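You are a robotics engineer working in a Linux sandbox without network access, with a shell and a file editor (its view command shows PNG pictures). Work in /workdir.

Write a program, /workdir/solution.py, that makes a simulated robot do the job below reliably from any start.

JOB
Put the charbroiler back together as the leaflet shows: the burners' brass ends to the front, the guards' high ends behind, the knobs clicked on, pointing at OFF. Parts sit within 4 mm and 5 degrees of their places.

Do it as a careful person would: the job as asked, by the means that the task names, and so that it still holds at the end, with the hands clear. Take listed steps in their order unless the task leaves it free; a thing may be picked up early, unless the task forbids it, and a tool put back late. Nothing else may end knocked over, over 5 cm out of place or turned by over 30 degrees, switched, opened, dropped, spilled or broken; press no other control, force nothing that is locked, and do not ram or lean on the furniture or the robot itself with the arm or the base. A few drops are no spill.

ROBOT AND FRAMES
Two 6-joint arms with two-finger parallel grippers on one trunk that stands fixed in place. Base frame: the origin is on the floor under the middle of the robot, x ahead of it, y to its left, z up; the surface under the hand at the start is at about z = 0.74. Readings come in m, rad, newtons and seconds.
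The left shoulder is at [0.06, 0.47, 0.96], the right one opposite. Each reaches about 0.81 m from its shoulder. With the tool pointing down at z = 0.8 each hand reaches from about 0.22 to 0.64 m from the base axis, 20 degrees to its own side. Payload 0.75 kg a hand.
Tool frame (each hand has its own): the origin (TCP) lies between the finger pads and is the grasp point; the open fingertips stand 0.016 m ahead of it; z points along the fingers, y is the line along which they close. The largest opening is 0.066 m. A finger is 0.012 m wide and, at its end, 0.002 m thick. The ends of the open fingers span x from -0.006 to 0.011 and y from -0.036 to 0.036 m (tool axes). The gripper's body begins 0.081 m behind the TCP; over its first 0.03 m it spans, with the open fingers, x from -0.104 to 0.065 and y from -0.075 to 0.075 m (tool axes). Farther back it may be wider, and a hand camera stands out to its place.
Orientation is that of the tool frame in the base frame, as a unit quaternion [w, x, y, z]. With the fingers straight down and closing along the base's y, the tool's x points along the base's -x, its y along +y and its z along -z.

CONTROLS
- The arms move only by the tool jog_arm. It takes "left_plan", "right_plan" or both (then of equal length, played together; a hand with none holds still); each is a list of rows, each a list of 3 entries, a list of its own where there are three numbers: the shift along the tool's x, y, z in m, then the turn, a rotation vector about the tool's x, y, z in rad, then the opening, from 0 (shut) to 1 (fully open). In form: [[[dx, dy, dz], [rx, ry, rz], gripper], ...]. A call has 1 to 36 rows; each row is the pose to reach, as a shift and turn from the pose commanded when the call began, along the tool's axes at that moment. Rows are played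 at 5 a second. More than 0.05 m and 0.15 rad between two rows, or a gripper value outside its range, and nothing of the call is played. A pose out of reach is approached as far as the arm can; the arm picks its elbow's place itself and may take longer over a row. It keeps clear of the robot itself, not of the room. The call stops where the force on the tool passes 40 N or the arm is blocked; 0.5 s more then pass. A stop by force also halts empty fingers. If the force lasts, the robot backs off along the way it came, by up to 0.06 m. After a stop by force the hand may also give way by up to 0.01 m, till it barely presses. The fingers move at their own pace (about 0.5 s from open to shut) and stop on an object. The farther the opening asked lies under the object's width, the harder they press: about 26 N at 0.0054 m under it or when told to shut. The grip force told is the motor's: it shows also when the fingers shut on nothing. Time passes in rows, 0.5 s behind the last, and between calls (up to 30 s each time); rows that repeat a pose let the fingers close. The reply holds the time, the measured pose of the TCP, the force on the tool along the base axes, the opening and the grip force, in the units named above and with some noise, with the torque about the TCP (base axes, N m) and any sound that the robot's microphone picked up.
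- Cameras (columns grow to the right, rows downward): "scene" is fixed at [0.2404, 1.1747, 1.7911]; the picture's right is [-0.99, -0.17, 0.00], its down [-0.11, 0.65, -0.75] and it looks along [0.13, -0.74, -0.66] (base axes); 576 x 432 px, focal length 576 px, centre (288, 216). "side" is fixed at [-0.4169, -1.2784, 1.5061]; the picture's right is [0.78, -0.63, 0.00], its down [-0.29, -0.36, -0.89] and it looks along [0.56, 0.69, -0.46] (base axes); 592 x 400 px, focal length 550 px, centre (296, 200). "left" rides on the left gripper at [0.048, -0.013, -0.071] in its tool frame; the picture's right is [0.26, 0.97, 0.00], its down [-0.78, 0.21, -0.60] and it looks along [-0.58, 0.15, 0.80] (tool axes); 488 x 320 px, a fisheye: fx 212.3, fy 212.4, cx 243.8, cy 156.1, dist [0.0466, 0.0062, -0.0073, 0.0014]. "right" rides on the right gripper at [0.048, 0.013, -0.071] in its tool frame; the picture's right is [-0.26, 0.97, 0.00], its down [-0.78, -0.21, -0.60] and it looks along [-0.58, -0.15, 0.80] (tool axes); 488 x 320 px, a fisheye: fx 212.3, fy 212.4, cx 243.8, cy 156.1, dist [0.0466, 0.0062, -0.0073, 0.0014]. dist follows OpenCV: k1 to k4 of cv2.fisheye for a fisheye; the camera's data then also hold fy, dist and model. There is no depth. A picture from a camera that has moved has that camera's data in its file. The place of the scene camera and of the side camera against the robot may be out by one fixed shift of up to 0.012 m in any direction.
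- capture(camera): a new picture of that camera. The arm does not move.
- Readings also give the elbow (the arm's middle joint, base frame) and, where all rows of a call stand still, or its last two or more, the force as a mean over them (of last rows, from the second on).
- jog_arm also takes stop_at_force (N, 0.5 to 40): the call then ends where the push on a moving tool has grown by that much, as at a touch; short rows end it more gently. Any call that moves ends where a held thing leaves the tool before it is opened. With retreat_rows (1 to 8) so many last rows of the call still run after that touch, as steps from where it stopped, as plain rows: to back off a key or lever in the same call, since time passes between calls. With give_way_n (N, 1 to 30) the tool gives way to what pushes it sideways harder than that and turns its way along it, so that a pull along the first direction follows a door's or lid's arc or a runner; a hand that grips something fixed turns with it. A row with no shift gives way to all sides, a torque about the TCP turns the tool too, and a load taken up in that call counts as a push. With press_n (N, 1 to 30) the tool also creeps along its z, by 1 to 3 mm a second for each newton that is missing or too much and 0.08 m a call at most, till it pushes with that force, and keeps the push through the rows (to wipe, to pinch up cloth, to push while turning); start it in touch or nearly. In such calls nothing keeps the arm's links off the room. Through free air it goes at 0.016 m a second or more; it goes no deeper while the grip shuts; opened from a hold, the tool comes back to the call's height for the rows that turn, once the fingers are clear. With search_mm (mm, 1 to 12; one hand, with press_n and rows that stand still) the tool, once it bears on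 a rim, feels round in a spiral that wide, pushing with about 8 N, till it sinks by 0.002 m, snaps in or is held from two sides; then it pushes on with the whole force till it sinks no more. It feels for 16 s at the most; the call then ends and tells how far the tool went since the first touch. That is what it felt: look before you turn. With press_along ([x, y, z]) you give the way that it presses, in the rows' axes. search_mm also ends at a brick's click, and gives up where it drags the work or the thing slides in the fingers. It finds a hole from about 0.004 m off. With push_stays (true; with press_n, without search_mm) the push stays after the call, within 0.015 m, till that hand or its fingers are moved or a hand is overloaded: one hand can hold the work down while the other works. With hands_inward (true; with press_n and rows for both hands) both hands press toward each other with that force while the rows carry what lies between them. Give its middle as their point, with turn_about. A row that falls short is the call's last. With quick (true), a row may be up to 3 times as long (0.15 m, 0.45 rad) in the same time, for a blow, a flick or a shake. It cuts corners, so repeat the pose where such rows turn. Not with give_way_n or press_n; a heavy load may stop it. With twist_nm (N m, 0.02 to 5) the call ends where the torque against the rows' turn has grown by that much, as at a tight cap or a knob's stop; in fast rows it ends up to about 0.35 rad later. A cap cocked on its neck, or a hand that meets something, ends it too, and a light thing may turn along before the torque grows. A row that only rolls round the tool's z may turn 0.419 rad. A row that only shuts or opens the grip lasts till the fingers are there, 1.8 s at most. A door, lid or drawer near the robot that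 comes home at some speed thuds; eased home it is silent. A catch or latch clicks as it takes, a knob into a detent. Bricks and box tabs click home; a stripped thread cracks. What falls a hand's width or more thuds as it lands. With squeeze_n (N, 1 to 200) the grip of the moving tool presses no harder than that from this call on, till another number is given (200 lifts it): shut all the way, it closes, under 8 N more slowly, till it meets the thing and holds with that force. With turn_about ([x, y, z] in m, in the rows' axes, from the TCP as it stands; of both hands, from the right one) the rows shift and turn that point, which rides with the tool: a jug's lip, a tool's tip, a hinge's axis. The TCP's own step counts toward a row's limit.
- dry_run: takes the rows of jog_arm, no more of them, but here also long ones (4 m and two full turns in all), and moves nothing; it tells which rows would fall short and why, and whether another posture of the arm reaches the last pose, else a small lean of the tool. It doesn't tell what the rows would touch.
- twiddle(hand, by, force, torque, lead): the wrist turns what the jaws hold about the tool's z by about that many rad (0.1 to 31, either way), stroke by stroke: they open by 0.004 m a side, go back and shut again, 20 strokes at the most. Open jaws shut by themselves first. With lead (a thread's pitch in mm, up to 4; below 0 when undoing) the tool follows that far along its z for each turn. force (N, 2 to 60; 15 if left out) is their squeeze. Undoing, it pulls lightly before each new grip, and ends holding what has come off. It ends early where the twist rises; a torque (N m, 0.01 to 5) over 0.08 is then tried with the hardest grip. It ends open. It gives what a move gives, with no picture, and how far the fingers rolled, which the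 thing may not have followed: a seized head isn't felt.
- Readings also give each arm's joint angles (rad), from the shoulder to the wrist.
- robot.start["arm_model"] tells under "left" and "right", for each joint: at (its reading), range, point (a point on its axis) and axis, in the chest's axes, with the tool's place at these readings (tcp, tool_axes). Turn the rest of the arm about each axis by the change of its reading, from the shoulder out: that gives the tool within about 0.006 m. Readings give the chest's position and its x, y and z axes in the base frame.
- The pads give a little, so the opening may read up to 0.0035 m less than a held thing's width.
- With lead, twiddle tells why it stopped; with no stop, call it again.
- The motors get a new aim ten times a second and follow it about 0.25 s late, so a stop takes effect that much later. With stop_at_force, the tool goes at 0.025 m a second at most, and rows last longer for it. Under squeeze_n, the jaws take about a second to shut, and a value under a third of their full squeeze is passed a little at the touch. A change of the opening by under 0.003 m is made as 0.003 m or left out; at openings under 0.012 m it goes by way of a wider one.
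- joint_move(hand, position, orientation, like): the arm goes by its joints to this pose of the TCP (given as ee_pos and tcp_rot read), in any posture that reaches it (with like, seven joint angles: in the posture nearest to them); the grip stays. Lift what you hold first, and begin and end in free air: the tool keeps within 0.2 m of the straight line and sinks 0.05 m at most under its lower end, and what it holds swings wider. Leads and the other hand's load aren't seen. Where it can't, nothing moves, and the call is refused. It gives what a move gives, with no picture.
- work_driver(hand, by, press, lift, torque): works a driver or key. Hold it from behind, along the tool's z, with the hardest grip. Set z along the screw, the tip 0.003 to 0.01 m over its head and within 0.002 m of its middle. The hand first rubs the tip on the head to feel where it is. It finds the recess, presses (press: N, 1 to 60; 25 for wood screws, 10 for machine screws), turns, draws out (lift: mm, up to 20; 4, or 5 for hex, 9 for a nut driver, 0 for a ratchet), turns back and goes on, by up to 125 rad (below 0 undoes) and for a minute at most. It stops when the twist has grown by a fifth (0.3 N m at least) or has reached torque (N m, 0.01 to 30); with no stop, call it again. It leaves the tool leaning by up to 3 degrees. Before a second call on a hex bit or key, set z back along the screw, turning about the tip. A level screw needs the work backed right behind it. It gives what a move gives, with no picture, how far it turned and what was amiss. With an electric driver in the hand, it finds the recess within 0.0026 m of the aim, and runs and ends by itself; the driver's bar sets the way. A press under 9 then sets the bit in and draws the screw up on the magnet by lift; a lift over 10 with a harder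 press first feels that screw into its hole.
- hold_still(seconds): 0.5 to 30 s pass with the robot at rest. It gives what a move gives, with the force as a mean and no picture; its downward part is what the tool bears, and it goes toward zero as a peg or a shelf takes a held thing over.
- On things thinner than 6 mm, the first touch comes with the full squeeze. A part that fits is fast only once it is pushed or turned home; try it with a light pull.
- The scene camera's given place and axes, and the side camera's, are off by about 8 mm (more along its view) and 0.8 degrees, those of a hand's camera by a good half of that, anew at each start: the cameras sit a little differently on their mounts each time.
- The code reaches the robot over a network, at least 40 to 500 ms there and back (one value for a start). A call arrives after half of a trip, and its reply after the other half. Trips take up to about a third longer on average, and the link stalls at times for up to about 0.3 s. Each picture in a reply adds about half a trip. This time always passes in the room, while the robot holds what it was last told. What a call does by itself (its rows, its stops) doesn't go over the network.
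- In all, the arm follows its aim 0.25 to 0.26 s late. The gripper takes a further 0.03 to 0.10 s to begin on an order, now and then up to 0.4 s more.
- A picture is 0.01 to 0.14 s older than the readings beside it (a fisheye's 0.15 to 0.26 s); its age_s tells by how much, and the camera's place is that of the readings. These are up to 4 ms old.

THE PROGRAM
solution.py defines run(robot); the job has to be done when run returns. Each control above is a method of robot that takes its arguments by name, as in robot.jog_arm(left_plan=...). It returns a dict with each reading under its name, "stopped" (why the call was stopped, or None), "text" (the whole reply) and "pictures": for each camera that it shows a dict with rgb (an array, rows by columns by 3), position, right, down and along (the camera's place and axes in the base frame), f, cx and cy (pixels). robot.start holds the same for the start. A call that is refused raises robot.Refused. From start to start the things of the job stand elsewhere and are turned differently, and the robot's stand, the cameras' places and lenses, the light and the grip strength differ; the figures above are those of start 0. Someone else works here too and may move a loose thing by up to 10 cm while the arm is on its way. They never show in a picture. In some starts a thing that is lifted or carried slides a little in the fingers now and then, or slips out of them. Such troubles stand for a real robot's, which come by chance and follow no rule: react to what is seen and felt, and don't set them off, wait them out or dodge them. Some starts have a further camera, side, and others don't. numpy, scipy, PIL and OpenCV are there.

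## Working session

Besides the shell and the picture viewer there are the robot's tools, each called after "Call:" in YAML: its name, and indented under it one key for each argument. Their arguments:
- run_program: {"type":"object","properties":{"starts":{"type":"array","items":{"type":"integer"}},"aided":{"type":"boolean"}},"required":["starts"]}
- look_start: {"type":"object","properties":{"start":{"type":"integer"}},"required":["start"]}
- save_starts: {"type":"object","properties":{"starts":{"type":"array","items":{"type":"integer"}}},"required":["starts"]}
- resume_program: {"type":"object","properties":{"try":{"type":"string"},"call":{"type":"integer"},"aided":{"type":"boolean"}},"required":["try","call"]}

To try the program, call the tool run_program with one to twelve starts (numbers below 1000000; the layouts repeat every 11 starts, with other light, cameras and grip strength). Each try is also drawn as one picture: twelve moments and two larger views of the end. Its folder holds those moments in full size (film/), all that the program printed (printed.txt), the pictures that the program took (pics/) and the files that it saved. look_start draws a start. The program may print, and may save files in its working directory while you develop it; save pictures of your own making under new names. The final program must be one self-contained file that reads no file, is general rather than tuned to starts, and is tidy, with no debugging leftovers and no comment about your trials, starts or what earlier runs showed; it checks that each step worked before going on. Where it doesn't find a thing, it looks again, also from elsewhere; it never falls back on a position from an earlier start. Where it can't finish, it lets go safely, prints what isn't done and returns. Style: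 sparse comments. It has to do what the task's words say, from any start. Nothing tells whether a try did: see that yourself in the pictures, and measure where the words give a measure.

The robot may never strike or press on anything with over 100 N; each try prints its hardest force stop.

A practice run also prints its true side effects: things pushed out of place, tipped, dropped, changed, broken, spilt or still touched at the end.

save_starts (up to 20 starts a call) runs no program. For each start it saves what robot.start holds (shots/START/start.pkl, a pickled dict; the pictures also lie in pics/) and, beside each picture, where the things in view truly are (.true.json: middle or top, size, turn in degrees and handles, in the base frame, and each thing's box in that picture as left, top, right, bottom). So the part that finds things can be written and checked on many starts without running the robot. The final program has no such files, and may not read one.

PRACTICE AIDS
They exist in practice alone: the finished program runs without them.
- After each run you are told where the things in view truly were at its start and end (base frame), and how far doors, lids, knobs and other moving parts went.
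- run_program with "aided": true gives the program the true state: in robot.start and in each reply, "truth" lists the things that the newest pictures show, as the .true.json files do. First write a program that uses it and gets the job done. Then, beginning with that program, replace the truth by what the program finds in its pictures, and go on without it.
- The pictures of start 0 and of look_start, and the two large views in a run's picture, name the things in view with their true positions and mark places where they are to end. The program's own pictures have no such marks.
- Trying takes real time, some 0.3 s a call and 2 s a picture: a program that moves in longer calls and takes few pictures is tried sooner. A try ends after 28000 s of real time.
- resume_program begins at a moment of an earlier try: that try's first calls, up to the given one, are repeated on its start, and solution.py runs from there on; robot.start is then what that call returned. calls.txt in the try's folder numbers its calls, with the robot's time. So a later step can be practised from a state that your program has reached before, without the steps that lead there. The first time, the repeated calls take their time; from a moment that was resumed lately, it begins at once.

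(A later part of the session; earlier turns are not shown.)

```bash
cd /workdir && cat src/f_bench.py
```

```text
# ---------------------------------------------------------------- what is known of the bench

class Part:
    def __init__(self, kind, pose, level=True):
        self.kind, self.pose, self.level = kind, pose, level
        self.home = pose if self.on_table() else None
        self.rested, self.seat, self.spoilt, self.balks, self.fresh = pose, None, [], 0, False

    def on_table(self):
        return self.level and self.pose[2, 3] < TABLE + 0.01

    def needs(self):
        """The share of its edges that a picture must show. Bare steel shows few."""
        steel = self.kind.upright in (GUARD, TROUGH)
        return 0.29 if not self.level or steel and self.fresh else 0.35 if steel else 0.39

    def points(self):
        return carry(self.pose, self.kind.points)


class View:
    def __init__(self, pic, arm):
        self.pic, self.camera, self.cov = pic, arm.camera(), arm.camera_cov()


def levelled(T, z):
    return flat(T[0, 3], T[1, 3], yaw_of(T), z)


def differs(a, b, shift, turn):
    d = untwist(inv(a) @ b)
    return norm(d[:3]) > shift * MM or norm(d[3:]) > turn * DEG


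def stand_gap(P):
    out = np.abs(P) - STAND
    return (norm(np.maximum(out, 0), axis=1) + np.minimum(out.max(1), 0)).min()


class Bench:
    SLIPS = [(0, 0), (1, -3), (1, 3)], [(0, swing) for swing in both_ways((8, 13, 19))] + [(-5, 0), (5, 0), (10, 0)]

    def __init__(self, robot):
        self.robot = robot
        self.arms = [Arm(robot, hand) for hand in HANDS]
        self.body, self.parts = None, []
        self.far, self.wide, self.proven = dict.fromkeys(SIDES, 0.75), 0.85, []

    def solids(self, skip=None):
        return [(BODY, self.body)] + [(part.kind.shape, part.pose) for part in self.parts if part is not skip]

    def gap(self, P, skip=None, reach=30 * MM):
        """Least distance of points from the body and the parts, up to reach."""
        least, low, high = reach, P.min(0), P.max(0)
        for shape, pose in self.solids(skip):
            corners = carry(pose, shape.corners)
            if (corners.min(0) < high + least).all() and (corners.max(0) > low - least).all():
                Q = carry(inv(pose), P)
                Q = Q[((Q > shape.low - abs(least)) & (Q < shape.high + abs(least))).all(1)]
                if len(Q):
                    least = min(least, shape.distance(Q).min())
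        return least

    def bounds(self, P, floor=TABLE):
        """Least distance of points from the table, the robot's stand and what stands behind the parts."""
        height, across = P[:, 2] - floor, carry(inv(self.body), P)[:, 1]
        far = np.select([across > OUTER, across < -OUTER], [self.far[1], self.far[-1]], 1.0)
        behind = 0.87 * (far + 0.014 + 0.55 * height - P[:, 0])
        return min(height.min(), behind.min(), (self.wide - np.abs(P[:, 1])).min(), stand_gap(P))

    def set_bounds(self):
        """The hands stay over the part of the table that the parts have shown to be free."""
        self.proven += [part.points() for part in self.parts if part.on_table()]
        P = np.vstack(self.proven + [carry(self.body, BODY.corners) - (0.05, 0, 0)])
        self.far = {s: P[s * (P[:, 1] - self.body[1, 3]) > 0, 0].max() for s in SIDES}
        self.wide = max(0.8, np.abs(P[:, 1]).max() + 0.02)

    def settled(self, part):
        """Where a part would come to bear if it went straight down."""
        P, drop = part.points(), 0
        while min(self.gap(P - drop * UP, part), P[:, 2].min() - drop - TABLE) > 3 * MM:
            drop += 2 * MM
        return shifted(part.pose, -(drop + 2 * MM) * UP)

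    def room(self, arm, q, opening, part=None, held=None, reach=25 * MM, floor=TABLE, guarded=20 * MM):
        """Clearance of the hand, its load and the forearm from all but the given part."""
        tool, fingers = arm.tool(q), np.vstack(fingers_at(opening))
        groups = [(carry(tool, fingers), 0), (carry(tool, PALM_POINTS), 3 * MM), (arm.forearm(q), 50 * MM)]
        if held is not None:
            groups.append((carry(tool @ held, part.kind.points), 0))
        # The robot guards its stand by the pose that it is told, not by the true one.
        least = min(reach, stand_gap(carry(chain(q)[0], np.vstack([fingers, PALM_POINTS])) + arm.shoulder) - guarded)
        for P, padding in groups:
            least = min(least, self.bounds(P, floor) - padding)
            if least > 0:
                least = self.gap(P, part, least + padding) - padding
        return least

    # single pictures

    def capture(self, camera):
        return Picture(self.robot.capture(camera=camera)['pictures'][camera])

    def fit(self, view, shape, pose, cov, skip=None, **options):
        into = inv(view.camera)
        A = adjoint(inv(into @ pose))
        others = [(s, into @ T) for s, T in self.solids(skip) if s is not shape or shape is not BODY]
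        return Fit(view.pic, shape, into @ pose, cov + A @ view.cov @ A.T, others, **options)

    def sight(self, arm, fit, pose, freedom=np.zeros((6, 6))):
        """Calibrates an arm from a thing whose pose is known but for some freedom."""
        A = adjoint(inv(fit.pose))
        info = fit.info @ np.linalg.inv(np.eye(6) + freedom @ fit.info)
        arm.calibrate(pose @ inv(fit.pose), A.T @ info @ A)

    def hide_fingers(self, pic, arm):
        for P in fingers_at(arm.opening):
            pic.hide(carry(inv(arm.mount), P), 3)

    def look(self, arm):
        pic = self.capture(arm.hand)
        self.hide_fingers(pic, arm)
        if arm.part:
            self.measure_load(arm, pic)
        fit = self.fit(View(pic, arm), BODY, self.body, np.zeros((6, 6)), tries=1500, runs=1)
        if fit.count > 80 and fit.support > 0.33:
            self.sight(arm, fit, self.body)
            if arm.part:
                arm.part.pose = arm.tool() @ arm.held
        return View(pic, arm)

    def measure_load(self, arm, pic):
        """Finds how the part lies in the fingers, between which it can sink and swing, and a burner roll.
        The first look settles where along its length it is held. A guard is seen edge on, which shows none of this."""
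        part, edge_on, rolling = arm.part, arm.part.kind.upright is GUARD, arm.part.kind is BURNER
        last, A = arm.slip() * (0, rolling, 1, rolling, 1, 0), adjoint(inv(arm.held) @ arm.pivot)
        first = arm.held is arm.taken
        along, roll = 2.2 if first and part.kind is TROUGH else 0.8, 2 if rolling else 0.6
        loose = A @ spread((along, 0.4, 2), (roll, 3, 0.3)) @ A.T
        firm = A @ (spread(0.2, 0.12) if edge_on else spread((along, 0.4, 0.8), (roll, 0.8, 0.3))) @ A.T
        others = [(shape, inv(arm.camera()) @ T) for shape, T in self.solids(part)]
        fits = []
        for changes in [[(0, 0)]] if edge_on else self.SLIPS:
            for sink, swing in changes:
                held = arm.slipped(last + (0, 0, sink * MM, 0, swing * DEG, 0))
                fits.append(Fit(pic, part.kind.shape, inv(arm.mount) @ held, loose if fits else firm, others, tries=1500, runs=1))
                fits[-1].merit -= np.hypot(sink, swing) / 4 + 2.5 * (len(fits) > 1)
            fit = max(fits, key=lambda f: f.merit)
            if fit.support > max(0.85 * arm.load_support, 0.3):
                break
        arm.load_support = fit.support
        if fit.support > 0.25:
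            arm.held = arm.mount @ fit.pose
            arm.taken = arm.slipped(arm.slip() * (first, 0, 0, 0, 0, 0))
            part.pose = arm.tool() @ arm.held

    def measure_across(self, arm, view):
        """Finds how a part has slipped in one hand, from a picture that the other hand takes from the side."""
        part, A = arm.part, adjoint(inv(arm.held) @ arm.pivot)
        for P in (*fingers_at(arm.opening), PALM_POINTS):
            view.pic.hide(carry(inv(view.camera) @ arm.tool(), P), 2)
        fit = self.fit(view, part.kind.shape, part.pose, A @ spread((5, 0.6, 7), (0.5, 5, 0.3)) @ A.T, part, tries=6000, runs=4)
        if fit.support > 0.4 and fit.count > 60:
            arm.held = inv(arm.tool()) @ view.camera @ fit.pose
            arm.held = arm.taken = arm.slipped(arm.slip() * (1, 0, 1, 0, 1, 0))
            part.pose = arm.tool() @ arm.held

    def measure(self, part, arm, view, doubt, variants=(np.eye(4),), least=0.0, bias=1.5):
        """Finds a resting part near where it is thought to be; False if it is not there."""
        fits = [self.fit(view, part.kind.shape, part.pose @ T, doubt, part) for T in variants]
        fits[0].merit += bias
        fit = max(fits, key=lambda f: f.merit)
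        if fit.support < max(least, part.needs()) or fit.count < 40:
            return False
        if part.level:
            height = part.pose[2, 3]
            self.sight(arm, fit, levelled(view.camera @ fit.pose, height), spread((100, 100, 0.7), (0.3, 0.3, 50)))
            part.pose = levelled(arm.camera() @ fit.pose, height)
        else:
            part.pose = view.camera @ fit.pose
        return True

    # the first survey

    def guess_body(self):
        """Poses of the body as the fixed cameras show it, likeliest first."""
        found = []
        for camera in ('scene', 'side'):
            if camera in self.robot.start['pictures']:
                pic = self.capture(camera)
                overhead = Overhead([(pic, pic.pose)], (0.1, 0.95), (-0.55, 0.55), 3 * MM)
                for _, T in overhead.find(BODY, np.arange(-12, 13, 3) * DEG, 8):
                    fit = Fit(pic, BODY, inv(pic.pose) @ T, spread((7, 7, 15), (1, 1, 2.5)), tries=2000, runs=1)
                    found.append((fit.support, levelled(pic.pose @ fit.pose, TABLE)))
        return [T for _, T in sorted(found, key=lambda f: -f[0])]

    def find_mount(self, arm, pics):
        """The camera's place on the hand, from the outline of the open fingers."""
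        A, nominal = adjoint(arm.mount), inv(arm.mount)
        fits = [Fit(pic, OPEN_FINGERS, nominal, A @ spread((3, 3, 5.5), 0.35) @ A.T, backlit=True) for pic in pics]
        arm.mount = inv(max(fits, key=lambda f: f.support).pose)

    def agreement(self, arm, shots):
        """Calibrates an arm anew from pictures of the body, and tells how well they then agree with it."""
        arm.forget()
        fits = []
        for arm.q, pic in shots:
            known = bool(arm.sights)
            fits.append(self.fit(View(pic, arm), BODY, self.body, np.zeros((6, 6)), tries=4000 if known else 20000, runs=3))
            if fits[-1].count > (100 if known else 400) and fits[-1].support > 0.37:
                self.sight(arm, fits[-1], self.body)
            arm.local = np.zeros(6)
        return np.average([f.support for f in fits], weights=[(f.count + 1) ** 0.5 for f in fits]) * (len(arm.sights) >= 3)

    def adopt(self, arm, shots, body):
        """Calibrates an arm from its first pictures; False if they do not show the body at the given pose.
        The first picture can lead it astray, so several are tried as the first."""
        self.body, now = body, arm.q
        orders = [shots[k:4] + shots[:k] + shots[4:] for k in range(4)]
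        score = self.agreement(arm, max(orders, key=lambda order: self.agreement(arm, order)))
        arm.q = now
        return score > 0.4

    def recentre(self):
        """The fixed cameras place the body only roughly. Shifts it so that the shoulders stand where they should."""
        shift = np.r_[-np.mean([arm.errors[:2] for arm in self.arms], 0), 0]
        self.body = shifted(self.body, shift)
        for arm in self.arms:
            arm.errors[:3] += shift
            arm.sights = [(q, shifted(camera, shift), weight) for q, camera, weight in arm.sights]

    def views_of(self, arm, shots):
        now, views = arm.q, []
        for arm.q, pic in shots:
            views.append(View(pic, arm))
        arm.q = now
        return views

    @staticmethod
    def best_views(points, views, count):
        def seen(view):
            uv = view.pic.project(carry(inv(view.camera), points))
            shown = view.pic.shows(uv)
            return shown.mean() ** 2 * np.ptp(uv, axis=0).max() if shown.mean() > 0.4 else 0

        return [view for view in sorted(views, key=seen)[-count:] if seen(view)]

    def sightings(self, part, views, doubt):
        fits = [(view, self.fit(view, part.kind.shape, part.pose, doubt, part, tries=600, runs=1))
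                for view in self.best_views(part.points(), views, 4)]
        return [(view, fit) for view, fit in fits if fit.count]

    def triangulate(self, part, views, doubt):
        """The pose of a part that agrees best with several pictures."""
        info, pull = np.linalg.inv(doubt), np.zeros(6)
        for view, fit in self.sightings(part, views, doubt):
            A = adjoint(inv(fit.pose))
            weight = fit.info @ np.linalg.inv(np.eye(6) + (A @ view.cov @ A.T + spread(0.7, 0.4)) @ fit.info) * (2 * fit.support) ** 2
            info, pull = info + weight, pull + weight @ untwist(inv(part.pose) @ view.camera @ fit.pose)
        return part.pose @ twist(np.linalg.solve(info, pull))

    def support(self, part, views, doubt):
        """How well pictures show a part at about its pose, and the pose that they show."""
        fits = self.sightings(part, views, doubt)
        if not fits:
            return 0, part.pose
        moves = np.median([untwist(inv(part.pose) @ view.camera @ fit.pose) for view, fit in fits], axis=0)
        return np.mean([fit.support for _, fit in fits]), part.pose @ twist(moves)

    def missing(self, kind):
        return len(kind.seats) - sum(part.kind.upright is kind for part in self.parts)

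    def search_table(self, views, needed=0.48, x=(0.12, 0.92), y=(-0.92, 0.88), fallen=True):
        """Adds the parts that are not accounted for, as far as pictures show them on the table."""
        views = [copy.deepcopy(view) for view in views]
        for view in views:
            for P in BODY_BLOCKS:
                view.pic.hide(carry(inv(view.camera) @ self.body, P), 2)
        overhead = Overhead([(view.pic, view.camera) for view in views], x, y, 2.5 * MM)
        overhead.keep_to_table()
        table = overhead.open
        for kind, least in ((BURNER, 1.0), (GRATE, 0.6), (RADIANT, 0.55), (KNOB, 0.65), (TROUGH, 0.35), (GUARD, 0.35)):
            if not self.missing(kind):
                continue
            overhead.open = table.copy()
            for part in self.parts:
                overhead.blank(part.points())
            rated, doubt = [], spread((8, 3, 0.5), (0.3, 0.3, 25 if kind is KNOB else 2))
            for guise in [kind] + kind.fallen * fallen:
                for score, T in overhead.find(guise.shape, guise.yaws, 2 * self.missing(kind) + 4):
                    support, T = self.support(Part(guise, T), views, doubt) if score > least else (0, T)
                    if support > needed:
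                        rated.append((support + score / 2, Part(guise, levelled(T, TABLE))))
            for _, part in sorted(rated, key=lambda r: -r[0]):
                P = part.points()
                if self.missing(kind) and BODY.distance(carry(inv(self.body), P)).min() > -2 * MM and stand_gap(P) > -12 * MM:
                    self.admit(part, views)

    def admit(self, part, views):
        """Adds a part on the table unless another lies there; one that the pictures no longer show has been pushed away."""
        outline = lambda p: cv2.convexHull((p.points()[:, :2] / MM).astype(np.float32))
        share = lambda a, b: cv2.intersectConvexConvex(a, b)[0] / min(cv2.contourArea(a), cv2.contourArea(b))
        rivals = [other for other in self.parts if other.on_table() and share(outline(part), outline(other)) > 0.06]
        if all(self.support(other, views, spread(0.5, 0.2))[0] < 0.42 for other in rivals):
            self.parts = [other for other in self.parts if other not in rivals] + [part]

    def search_near(self, views, lost, needed):
        """Adds a lost part if pictures show it near its last place: on the table, or lying on other things."""
        kind, near = lost.kind.upright, lost.pose[:3, 3]
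        window = near[0] + (-0.28, 0.28), near[1] + (-0.28, 0.28)
        twins, rated = [part for part in self.parts if part.kind is kind], []
        if lost.rested[2, 3] > TABLE + 5 * MM:
            rated.append((*self.support(Part(lost.kind, lost.rested), views, spread((3, 2, 0.7), (0.4, 0.4, 1.5))), lost.kind))
        hunches = [Part(kind, self.body @ seat) for seat in kind.seats if norm(((self.body @ seat)[:3, 3] - near)[:2]) < 0.04]
        hunches += [Part(lost.kind, lost.rested), lost]
        for view in self.best_views(near + skin(-90, 90, -90, 90, 0, 0, 30), views, 3):
            overhead = Overhead([(view.pic, view.camera)], *window, 2.5 * MM)
            for twin in twins:
                overhead.blank(carry(twin.pose, kind.points * (1, 0.6, 1)))
            finds = [Part(guise, T) for guise in [kind] + kind.fallen for base in (12, 50, 80, 110, 140)
                     for _, T in overhead.find(guise.shape, guise.yaws, 4, TABLE + base * MM)]
            finds = [p for p in finds if norm((p.pose[:3, 3] - near)[:2]) < 0.15 and -14 * MM < self.gap(p.points()) < 20 * MM]
            rated += [(*self.try_pose(p.kind, p.pose, view, views), p.kind) for p in finds + hunches if p.pose[2, 3] > TABLE + 5 * MM]
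        support, pose, guise = max(rated, key=lambda r: r[0], default=(0, None, None))
        if support < 0.62:
            self.search_table(views, max(needed, support - 0.1), *window)
        if support > needed and self.missing(kind):
            flat_places = [levelled(pose, TABLE + height * MM) for height in (0, LEDGE)]
            self.parts.append(next((Part(guise, T) for T in flat_places if not differs(pose, T, 4, 3)), Part(guise, pose, False)))

    def try_pose(self, kind, guess, view, views):
        """How well pictures show a part resting near a pose, perhaps tilted, and the pose that they show."""
        doubt = spread((10, 5, 10), (4, 3, 25 if kind is KNOB else 2.5))
        fits = (self.fit(view, kind.shape, guess @ frame(R=ry(a * DEG)), doubt, tries=1500, runs=1) for a in (0, -7, 7))
        fit = max(fits, key=lambda f: f.merit)
        part, roll = Part(kind, view.camera @ fit.pose, level=False), 10 if kind is BURNER else 3
        if fit.count < (40 if kind is KNOB else 120) or fit.support < 0.2:
            return 0, part.pose
        for share in (1, 0.5):
            part.pose = self.triangulate(part, views, share ** 2 * spread((7, 5, 7), (roll, 3, 3)))
        if self.gap(part.points()) > 5 * MM and part.points()[:, 2].min() < TABLE + 8 * MM:
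            part.pose = levelled(part.pose, TABLE)
            support, pose = self.support(part, views, spread((4, 3, 0.5), (0.3, 0.3, 2)))
            return support, levelled(pose, TABLE)
        support, part.pose = self.support(part, views, spread(1.5, 0.8))
        return self.rests(part) * (support - abs(part.pose[2, 1]) * 0.75 / roll), part.pose

    def rests(self, part):
        """Whether a part could lie as it is said to: touching something, but not in the place of another thing."""
        P = part.points()
        shared = [np.mean(shape.distance(carry(inv(pose), P)) < 3 * MM) for shape, pose in self.solids()]
        return abs(min(self.gap(P), P[:, 2].min() - TABLE)) < 5 * MM and max(shared) < 0.3
```

```bash
cd /workdir && cat src/h_job.py
```

```text
# ---------------------------------------------------------------- the job

# Hand poses as x, y (to the hand's own side), z, yaw and forward lean.
PARK = (0.26, 0.50, 1.08, 0, 0)
SURVEY = ((0.33, 0.14, 1.06, -50, 0), (0.44, 0.10, 1.08, 0, 10), (0.30, 0.20, 1.06, -20, -10),
          (0.36, 0.36, 1.08, -95, 5), (0.56, 0.34, 1.08, 0, 15), (0.42, 0.38, 1.08, 0, 0),
          (0.28, 0.40, 1.08, 0, -15), (0.30, 0.62, 1.08, 0, -5), (0.48, 0.62, 1.08, 0, 10), (0.60, 0.46, 1.08, 0, 15))
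FARTHER = ((0.66, 0.50, 1.03, -20, 25), (0.67, 0.36, 1.05, 0, 30), (0.62, 0.22, 1.07, 10, 30),
           (0.45, 0.45, 1.0, 60, 0), (0.36, 0.55, 1.0, -60, 0), (0.30, 0.28, 1.02, 40, -10))
# Yaws, leans and distances from which a guard or a trough shows how high it lies.
ASPECTS = {GUARD: ((-90, -75, -60), (43, 33, 53), (0.35, 0.41, 0.47, 0.53)),
           TROUGH: ((0, -20, 20), (33, 23), (0.2, 0.25))}


def posture(arm, x, y, z, yaw, lean):
    return arm.joints(frame((x, y * arm.side, z), rz(yaw * arm.side * DEG) @ ry(-lean * DEG) @ DOWN))


class Job:
    def __init__(self, robot):
        self.bench = Bench(robot)

    def holder(self):
        return next((arm for arm in self.bench.arms if arm.part), None)

    def other(self, arm):
        return self.bench.arms[arm is self.bench.arms[0]]

    def loose(self, kind):
        return [part for part in self.bench.parts if part.kind.upright is kind and part.seat is None]

    def free_seats(self, kind):
        """The seats to fill next: from the sides to the middle, which leaves the hand most room."""
        free = [k for k in range(len(kind.seats)) if all(p.seat != k for p in self.bench.parts if p.kind is kind)]
        return [k for k in free if kind is KNOB or k // 2 == free[0] // 2]

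    def first_step(self, part, *options):
        """How the first workable plan begins. Each option gives the seats to aim for and the slack in mm."""
        plans = (Plan(self.bench, part, seats, slack * MM) for seats, slack in options)
        return next((plan.steps[0] for plan in plans if plan.steps), None)

    # getting about

    def travel(self, arm, q):
        arm.anchor()
        if q[1] < arm.q[1] - 0.03:
            arm.heave()
        arm.move(find_route(self.bench, arm, q))

    def park(self, arm):
        if norm(arm.q - posture(arm, *PARK)) > 0.3:
            self.travel(arm, posture(arm, *PARK))

    def go(self, arm, q):
        self.park(self.other(arm))
        self.travel(arm, q)

    # finding things

    def survey(self):
        bench, albums = self.bench, {}
        for arm in bench.arms:
            arm.anchor()
            arm.move([posture(arm, *PARK)])
        guesses = bench.guess_body()[:5]
        for arm in bench.arms:
            shots = albums[arm] = []
            for place in SURVEY:
                arm.move([posture(arm, *place)])
                shots.append((arm.q, bench.capture(arm.hand)))
            arm.move([posture(arm, *PARK)])
            bench.find_mount(arm, [pic for _, pic in shots[:4]])
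            for _, pic in shots:
                bench.hide_fingers(pic, arm)
            if not any(bench.adopt(arm, shots, body) for body in guesses):
                raise Halted('the charbroiler was not found')
            guesses = [bench.body]
        bench.recentre()
        views = [view for album in albums.items() for view in bench.views_of(*album)]
        bench.search_table(views, fallen=False)
        if any(map(bench.missing, KINDS)):
            bench.search_table(views + self.tour(self.stops(FARTHER)), fallen=False)
        bench.set_bounds()

    def stops(self, places):
        return [(arm, posture(arm, *place)) for arm in self.bench.arms for place in places]

    def tour(self, stops):
        views = []
        for arm, q in stops:
            if arm.grip < 1:
                arm.set_fingers(FULL_OPENING)
            if self.attempt(self.go, arm, q):
                views.append(self.bench.look(arm))
        return views

    def look_for(self, lost):
        """Finds a lost part again: from close by and the nearest stops, then from everywhere."""
        bench, near, kind = self.bench, lost.pose[:3, 3], lost.kind.upright
        arm = min(bench.arms, key=lambda arm: norm(arm.tool()[:3, 3] - near))
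        lost.pose, stops = bench.settled(lost), self.stops(SURVEY + FARTHER)
        views = [] if lost.pose[2, 3] < TABLE + 0.02 else self.tour((arm, q) for q in viewpoints(bench, arm, lost)[:2])
        bench.parts.remove(lost)
        known = list(bench.parts)
        order = np.argsort([norm(carry(arm.tool(q), np.array([-0.1, 0, 0.28])) - near) for arm, q in stops])
        for numbers, needed in ((order[:5], 0.45), (order[5:], 0.35)):
            if bench.missing(kind):
                views += self.tour(stops[k] for k in sorted(numbers))
                bench.search_near(views, lost, needed)
        if bench.missing(kind):
            bench.search_table(views, 0.38)
        if bench.missing(kind) and lost.pose[2, 3] > TABLE + 0.02:
            raise Stuck(f'a {kind.name} may lie unseen on the charbroiler')
        for part in bench.parts:
            if part not in known and part.kind.upright is kind:
                part.fresh, part.spoilt = True, lost.spoilt * (part.kind is lost.kind)

    def inspect(self, part, arm):
        """A look at the part below the hand. A guard shows only its edge from there."""
        if part.kind is GUARD:
            self.go(arm, viewpoints(self.bench, arm, part)[0])
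        return self.bench.look(arm)

    def confirm(self, part, arm):
        """Looks at a part before touching it; False if it lies so differently that the plan must change.
        One close look cannot tell how far a long part has been moved, so such a part is searched for anew."""
        planned, kind, variants = part.pose, part.kind, [np.eye(4)]
        suspect = part.level and not part.fresh
        if kind is KNOB and part.level:
            variants = [frame(R=rz(a * DEG)) for a in range(0, 360, 45)]
        elif suspect:
            variants += [frame((x * MM, 0, 0)) for x in both_ways((25, 50, 75, 100))]
        doubt = spread((10, 10, 1), (0.5, 0.5, 20 if kind is KNOB else 4)) if part.level else spread(1.5, 1)
        here = arm.q
        found = self.bench.measure(part, arm, self.inspect(part, arm), doubt, variants, bias=1.5 if kind is KNOB else 5)
        moved = np.abs(kind.misfit(part.pose, planned)).max() > 8 * MM
        if not found or moved and suspect and kind is not KNOB:
            raise Lost(part, 'is not where it was seen')
        if kind is GUARD and not moved:
            self.go(arm, here)
        return not moved

    # taking

    def fetch(self, kind):
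        """Takes the handiest loose part, or draws one closer."""
        bench = self.bench
        bench.set_bounds()
        awkward = {part: min(strain(arm.joints(part.pose @ part.kind.grasps)).min() for arm in bench.arms)
                   for part in self.loose(kind)}
        parts = sorted(awkward, key=lambda part: (part.on_table(), awkward[part]))
        if not parts[0].on_table():
            parts = parts[:1]
        for limit, slack, berth in ((1.5 if kind in (GRATE, RADIANT) else 6, 0, 13), (np.inf, 0, 3), (np.inf, 3, -3)):
            for part in parts:
                direct = awkward[part] <= limit or part.balks or kind is KNOB or not part.on_table()
                stance = direct and self.first_step(part, (self.free_seats(part.kind), slack))
                if stance:
                    return self.carry_out(self.take, part, stance)
                rake = part.on_table() and kind is not KNOB and Rake(bench, part, berth * MM)
                if rake and rake.tools:
                    return self.rake(part, rake)
        raise Stuck(f'no {kind.name} can be taken')

    def take(self, part, stance):
        bench, arm, kind = self.bench, stance.arm, part.kind
        relative = inv(part.pose) @ stance.pose @ stance.grasp
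        goal = lambda height: shifted(part.pose @ relative, height * way_out(part.pose @ relative))
        arm.set_fingers(stance.opening)
        self.go(arm, arm.joints(shifted(goal(0), stance.hover * UP)))
        if not self.confirm(part, arm):
            return
        above = kind.shape.high[2] - carry(relative, FINGERTIP)[2] + 9 * MM
        arm.creep(goal(above))
        if not bench.measure(part, arm, bench.look(arm), spread((2, 2, 1), (0.5, 0.5, 6 if kind is KNOB else 1))):
            raise Lost(part, 'is not where it was seen')
        arm.creep(goal(above - 5 * MM), upright=0.5, tolerance=MM)
        arm.creep(goal(0), tolerance=1.2 * MM, touching=True)
        if arm.tool()[2, 3] - goal(0)[2, 3] > 4 * MM:
            raise Halted(f'the fingers did not get down beside a {kind.name}')
        arm.set_fingers(0)
        if abs(arm.opening - stance.width) > 5.5 * MM or arm.opening < MM:
            arm.set_fingers(stance.opening)
            raise Halted(f'the fingers missed a {kind.name}')
        gripped, lift = goal(0), [goal(12 * MM), shifted(goal(0), stance.hover * UP)]
        part.rested, part.home, part.fresh = part.pose, part.pose if part.on_table() else part.home, False
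        miss = untwist(inv(arm.tool()) @ gripped) * (1, 0, 1, 0, 1, 0)
        arm.hold(part, twist(miss) @ inv(stance.grasp), stance.width)
        for tool in lift:
            arm.creep(tool)
        bench.look(arm)
        sunk = max(arm.slip()[2], 0)
        if arm.load_support < 0.25 or sunk > 4 * MM or kind in (BURNER, GRATE) and differs(arm.held, arm.taken, 10, 8):
            arm.creep(shifted(gripped, sunk * UP), touching=True)
            self.let_go(arm, stance, part.rested)
            raise Lost(part, 'does not hang right in the fingers')

    def rake(self, part, rake):
        bench, arm, planned = self.bench, rake.arm, part.pose
        arm.set_fingers(rake.opening)
        self.go(arm, arm.joints(shifted(rake.tools[0], 45 * MM * UP)))
        if not self.confirm(part, arm):
            return
        places, tools = (part.pose @ inv(planned) @ np.array(poses) for poses in (rake.places, rake.tools))
        above = part.pose[2, 3] + part.kind.shape.high[2] - carry(tools[0], FINGERTIP)[2] + 9 * MM
        arm.creep(shifted(tools[0], max(above, 14 * MM) * UP), upright=0.5, tolerance=2 * MM)
        arm.creep(tools[0], tolerance=2 * MM if rake.gripping else np.inf, touching=True)
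        if rake.gripping:
            arm.set_fingers(0)
        last = tools[-1] if self.attempt(arm.move, arm.joints(tools[1:]), SLOW, True) else arm.tool()
        arm.set_fingers(rake.opening)
        part.pose = places[norm((tools - last)[:, :3, 3], axis=1).argmin()]
        arm.rise(55 * MM, last)
        back = untwist(inv(part.pose) @ places[0])
        lags = [twist(share * back) @ frame(R=rz(a * DEG)) for share in np.arange(6) / 5 for a in (0, -20, 20)]
        if not bench.measure(part, arm, bench.look(arm), spread((12, 10, 1), (0.5, 0.5, 7)), lags, 0.47):
            raise Lost(part, 'did not follow the fingers')
        part.balks += norm((part.pose - planned)[:3, 3]) < 0.3 * norm((places[-1] - places[0])[:3, 3])

    # putting

    @staticmethod
    def lead(stance, pose, **options):
        stance.arm.creep(stance.eased(pose) @ inv(stance.arm.held), pose[:3, 3], touching=True, **options)

    def line_up(self, stance, pose, tolerance):
        arm, part = stance.arm, stance.arm.part
        for _ in range(4):
            arm.creep(stance.eased(pose) @ inv(arm.held), pose[:3, 3], 0.4, tolerance)
            self.bench.look(arm)
            if arm.wrenched():
                raise Halted(f'a {part.kind.name} met something on its way')
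            if differs(stance.eased(pose), pose, 1, 8):
                raise Halted(f'a {part.kind.name} has swung in the fingers')
            if np.abs(part.kind.misfit(part.pose, stance.eased(pose)) * (1, 1, 0.4)).max() < 1.2 * tolerance:
                break

    def watch(self, arm):
        """Has the other hand look from the side at how the load hangs."""
        bench, other = self.bench, self.other(arm)
        q = side_views(bench, other, arm.part, *ASPECTS[GUARD])[0]
        if norm(q - other.q) > 0.3:
            other.set_fingers(FULL_OPENING)
            self.travel(other, q)
        bench.measure_across(arm, bench.look(other))

    def square_up(self, stance, seat):
        """Leads a guard, its front a little low, against the back plate, which sets it level and shows where it lies."""
        arm, at = stance.arm, lambda back: seat @ frame((back * MM, 0, 35 * MM), ry(-2 * DEG))
        self.line_up(stance, at(-7), 1.5 * MM)
        for pose in map(at, (8, 13, 18)):
            self.lead(stance, pose)
            if (inv(pose) @ arm.part.pose)[0, 3] < -3 * MM:
                break
        lying, pads = inv(seat) @ arm.part.pose, frame((inv(seat) @ arm.tool() @ PADS)[:3, 3])
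        lying = pads @ frame(R=ry(np.arcsin(lying[2, 0]))) @ inv(pads) @ lying
        lying[0, 3] = 1.5 * MM
        arm.hold(arm.part, inv(arm.tool()) @ seat @ lying, arm.width)

    def hang(self, stance):
        """Sets the raised leg of a tilted guard on its wall, and slides it across until it drops astride."""
        axes = stance.spot.pose[:3, :3] * (1, np.sign(stance.pose[2, 1]), 1)
        at = lambda *offset: shifted(stance.pose, axes @ offset * MM)
        self.square_up(stance, at(0, -3, 0))
        self.lead(stance, at(2, -4, 20))
        self.line_up(stance, at(0, -4, 17), MM)
        for pose in (at(0.5, -4, 8), at(0.5, 4, 8), at(1, 2, -1)):
            self.lead(stance, pose)
        self.bench.look(stance.arm)
        self.watch(stance.arm)
        if GUARD.misfit(stance.arm.part.pose, stance.pose)[:, 2].max() > 7 * MM:
            raise Halted('a guard caught on its wall')

    def passes(self, stance, gate, at):
        """Whether the load gets below a gate at the given depth. Where it catches, it is rubbed sideways."""
        arm, part = stance.arm, stance.arm.part

        def caught():
            self.bench.look(arm)
            return part.kind.misfit(part.pose, stance.pose)[:, 2].max() > gate - 3.5 * MM or arm.wrenched()

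        def sunk(aside):
            droop = abs(stance.eased(at(aside))[2, 0]) * part.kind.shape.high[0]
            return shifted(at(aside), -np.clip(droop, 0, max(gate - 9 * MM, 0)) * UP)

        self.lead(stance, sunk(0))
        if gate < 4 * MM or not caught():
            return True
        off = (part.kind.ends(part.pose) - part.kind.ends(at(0))) @ stance.spot.pose[:3, :3]
        toward, relief = -np.sign(off[off[:, 2].argmax(), 1]), max((part.pose - sunk(0))[2, 3] - 2.5 * MM, 0)
        for aside in (6 * toward, -5 * toward):
            self.lead(stance, shifted(sunk(aside), relief * UP))
            if part.pose[2, 3] < sunk(0)[2, 3] + relief + MM:
                break
        self.lead(stance, sunk(0))
        return not caught()

    def tuck(self, stance, gate):
        """Lowers one end past its guide first and slides it to the wall, so that the other end clears its own.
        Pushing on the wall drives the soft arm sideways, which the aim allows for. Gives the shift that centres the load."""
        arm, seat, kind = stance.arm, stance.spot.pose, stance.arm.part.kind
        inward = 3.5 * np.sign(kind.berths[stance.spot.seat][1])
        at = lambda back, aside, up, pitch: (
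            seat @ frame(np.array([way * back, aside + inward, up]) * MM + gate * UP, ry(way * pitch * DEG)) @ inv(seat) @ stance.pose)
        way, tilt = 1, 2.5 * arm.can_lift(arm.q)
        for push in (4, 5.5, 7):
            self.line_up(stance, at(-4, 0, 9, tilt), 1.5 * MM)
            lying = arm.part.pose[:3, 0]
            if way * lying[2] * (lying @ seat[:3, 0]) > 1.5 * DEG:
                way = -way
                self.lead(stance, at(-4, 0, 9, tilt))
            self.lead(stance, at(-4, 0, -5, tilt))
            self.lead(stance, at(push, 0.8 * (push - 1.5) * way * arm.side, -5, tilt))
            back = np.clip(way * (inv(seat) @ arm.part.pose)[0, 3] / MM + 0.5, push - 4.5, push - 1.5)
            self.lead(stance, at(back, 0, -5, tilt), upright=0.4, tolerance=1.5 * MM)
            if self.passes(stance, gate, lambda aside: at(back, aside, -9.5, 0)):
                return np.clip((inv(seat) @ arm.part.pose)[0, 3] - way * 1.5 * MM, -3 * MM, 3 * MM) * seat[:3, 0]
        raise Halted(f'a {kind.name} keeps catching at an end')

    def thread(self, stance, gate):
        """Lowers the load between two cheeks."""
        arm, kind, held, along = stance.arm, stance.arm.part.kind, stance.arm.held, 0
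        at = lambda height, aside: shifted(stance.approach(kind, height), stance.spot.pose[:3, 1] * aside * MM + stance.pose[:3, 0] * along)
        for _ in range(3):
            self.line_up(stance, at(gate + 4 * MM, 0), 0.8 * MM)
            if self.passes(stance, gate, lambda aside: at(max(gate - 9 * MM, -MM), aside)):
                return
            if differs(arm.held, held, 8, 10):
                break
            misfit = kind.misfit(arm.part.pose, stance.pose)
            along += np.clip(0.3 * (misfit[0, 2] - misfit[1, 2]), -2 * MM, 2 * MM) * (kind is TROUGH)
        raise Halted(f'a {kind.name} keeps catching at a side')

    def lower(self, stance):
        """Lowers the load through each guide of its seat."""
        kind = stance.arm.part.kind
        raised = carry(stance.pose, kind.shape.corners)[:, 2].min() - stance.spot.pose[2, 3]
        for k, gate in enumerate(kind.gates - raised):
            if k == 0 and kind is not TROUGH:
                stance.pose = shifted(stance.pose, self.tuck(stance, gate))
            elif gate > MM:
                self.thread(stance, gate)
            else:
                return self.line_up(stance, stance.pose, 0.8 * MM)
        if kind is GRATE:
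            self.lead(stance, shifted(stance.pose, 3 * MM * UP), upright=0.4, tolerance=0.8 * MM)
        self.lead(stance, stance.pose)

    def insert(self, stance, wanted):
        """Brings the load to its seat. If it is held up when already between the guides, it may settle by itself."""
        arm, part = stance.arm, stance.arm.part
        try:
            (self.hang if part.kind is GUARD else self.lower)(stance)
        except Lost:
            raise
        except Halted:
            self.bench.look(arm)
            if (np.abs(part.kind.misfit(part.pose, wanted)) > (5 * MM, 4 * MM, min(part.kind.gates[0] - 5 * MM, 24 * MM))).any():
                raise

    def press_on(self, stance):
        """Sets a knob on its stem and pushes until it snaps home."""
        arm, seat = stance.arm, stance.pose
        for search in (3, 5, 5):
            self.line_up(stance, shifted(seat, (KNOB.gates[0] + 3 * MM) * UP), 0.7 * MM)
            for force in (21, 28):
                reply = arm.send([arm.command] * 4, press_n=force, press_along=(-arm.tool()[2, :3]).tolist(), search_mm=search)
                self.bench.look(arm)
                if 'snap' in reply['text'].partition('heard')[2]:
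                    return
                if arm.part.pose[2, 3] > seat[2, 3] + 5 * MM:
                    break
        raise Halted('a knob does not snap onto its stem')

    def put(self, part, stance):
        bench, arm, seat, kind = self.bench, stance.arm, stance.spot.seat, part.kind
        self.go(arm, arm.joints(stance.approach(kind, stance.hover) @ inv(arm.held)))
        bench.look(arm)
        if kind is GUARD and seat is not None:
            self.watch(arm)
        if differs(arm.held, inv(stance.grasp), 7 if kind is GUARD else 4, 4):
            return
        stance.find_leeway(bench)
        wanted = min((stance.spot.pose @ turn for turn in kind.turns), key=lambda T: norm(T - stance.pose))
        if seat is None or kind.upright is not kind:
            self.line_up(stance, shifted(stance.pose, 9 * MM * UP), 2 * MM)
            self.lead(stance, stance.pose, tolerance=1.5 * MM)
        elif kind is KNOB:
            self.press_on(stance)
        else:
            self.insert(stance, wanted)
        if seat is not None and kind.upright is not kind:
            part.kind, part.spoilt, wanted, seat = kind.upright, [], wanted @ kind.fall, None
        self.let_go(arm, stance, wanted)
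        part.level = seat is None
        if seat is None:
            if not bench.measure(part, arm, self.inspect(part, arm), spread((4, 4, 1), (0.5, 0.5, 4))):
                raise Lost(part, 'is not where it was set down')
        elif self.sits(part, arm):
            part.seat = seat

    @staticmethod
    def let_go(arm, stance, pose):
        arm.part.pose, arm.part.rested, tool = pose, pose, arm.tool()
        arm.hold(None)
        arm.set_fingers(stance.opening)
        arm.rise(25 * MM, tool)
        arm.rise(max(stance.hover, 45 * MM), tool)

    def sits(self, part, arm):
        """Whether a part that has been let go over its seat lies in it. It is either home or held up by a guide."""
        bench, kind, wanted = self.bench, part.kind, part.pose
        stops, seen = [(arm, q) for q in viewpoints(bench, arm, part)], False
        limits = np.array({KNOB: (3.5, 3.5, 3.5), RADIANT: (6, 4.5, 4), GUARD: (7, 7, 7), TROUGH: (7, 7, 7)}.get(kind, (6, 3.5, 5.5))) * MM
        if kind in ASPECTS:
            arm = self.other(arm) if kind is GUARD else arm
            arm.set_fingers(FULL_OPENING)
            stops = [(arm, q) for q in side_views(bench, arm, part, *ASPECTS[kind])[:2]] + stops
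        for k, (arm, q) in enumerate(stops[:3]):
            if seen and k == 2:
                break
            self.go(arm, q)
            part.pose = wanted
            if bench.measure(part, arm, bench.look(arm), spread((2, 2.5, 1.5), (4, 1, 1.2)), kind.perches()):
                seen = True
                if (np.abs(kind.misfit(part.pose, wanted)) < limits).all() and not differs(part.pose, wanted, limits.max() / MM, 1.3 * limits[1] / MM):
                    part.pose = levelled(part.pose, wanted[2, 3])
                    return True
        return False

    # the whole

    def recover(self, trouble):
        """Gets the hands back into free air, and finds a lost part again."""
        bench = self.bench
        for arm in bench.arms:
            if isinstance(trouble, Lost) and arm.part is trouble.part:
                arm.hold(None)
            if arm.tool()[2, 3] < 1.0:
                self.attempt(arm.rise, 45 * MM)
        if isinstance(trouble, Lost):
            self.look_for(trouble.part)

    def carry_out(self, step, part, stance):
        """A grasp with which a step fails is shunned for such steps in later plans."""
        try:
            step(part, stance)
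        except Halted:
            part.spoilt.append((stance.arm, stance.grasp, None if step == self.take else stance.spot.seat is not None))
            part.fresh = False
            raise

    def advance(self, kind):
        holder = self.holder()
        if holder:
            part, seats = holder.part, self.free_seats(holder.part.kind)
            stance = self.first_step(part, (seats, 0), ([], 0), (seats, 3), ([], 5))
            if stance:
                return self.carry_out(self.put, part, stance)
            self.set_down(holder)
            if not self.bench.measure(part, holder, self.bench.look(holder), spread((4, 4, 6), (10, 3, 3)), least=0.4):
                raise Lost(part, 'is not where it was set down')
        elif self.loose(kind):
            self.fetch(kind)
        else:
            self.bench.search_table(self.tour(self.stops(SURVEY + FARTHER)), 0.38)
            if not self.loose(kind):
                raise Stuck(f'a {kind.name} is missing')

    def install(self, kind):
        """Seats all parts of a kind; False if too much goes wrong."""
        setbacks, trouble = 0, None
        for _ in range(20 + 10 * len(kind.seats)):
            try:
                if trouble:
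                    pending, trouble = trouble, None
                    self.recover(pending)
                self.advance(kind)
            except Halted as error:
                print(error)
                setbacks, trouble = setbacks + 1, error
            if not self.free_seats(kind) or setbacks > 9 or isinstance(trouble, Stuck):
                break
        return not self.free_seats(kind)

    def set_down(self, arm):
        """Lowers the load straight down until it bears, and lets go."""
        part = arm.part
        self.attempt(arm.creep, shifted(self.bench.settled(part), -MM * UP) @ inv(arm.held))
        part.level = False
        arm.hold(None)
        arm.set_fingers(arm.opening + 8 * MM)
        arm.rise(60 * MM)

    def free_hand(self, arm):
        stance = arm.part and self.first_step(arm.part, ([], 0), ([], 5))
        if stance:
            self.attempt(self.put, arm.part, stance)
        if arm.part:
            self.set_down(arm)

    @staticmethod
    def attempt(step, *arguments):
        try:
            step(*arguments)
        except Halted as error:
            print(error)
            return False
        return True

    def run(self):
        if self.attempt(self.survey):
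            all(map(self.install, KINDS))
            for arm in self.bench.arms:
                self.attempt(self.free_hand, arm)
            for arm in self.bench.arms:
                self.attempt(self.park, arm)
        left = [f'{kind.name}s' for kind in KINDS if self.free_seats(kind)]
        print('not done: ' + ', '.join(left) if left else 'all parts are in place')


def run(robot):
    Job(robot).run()
```

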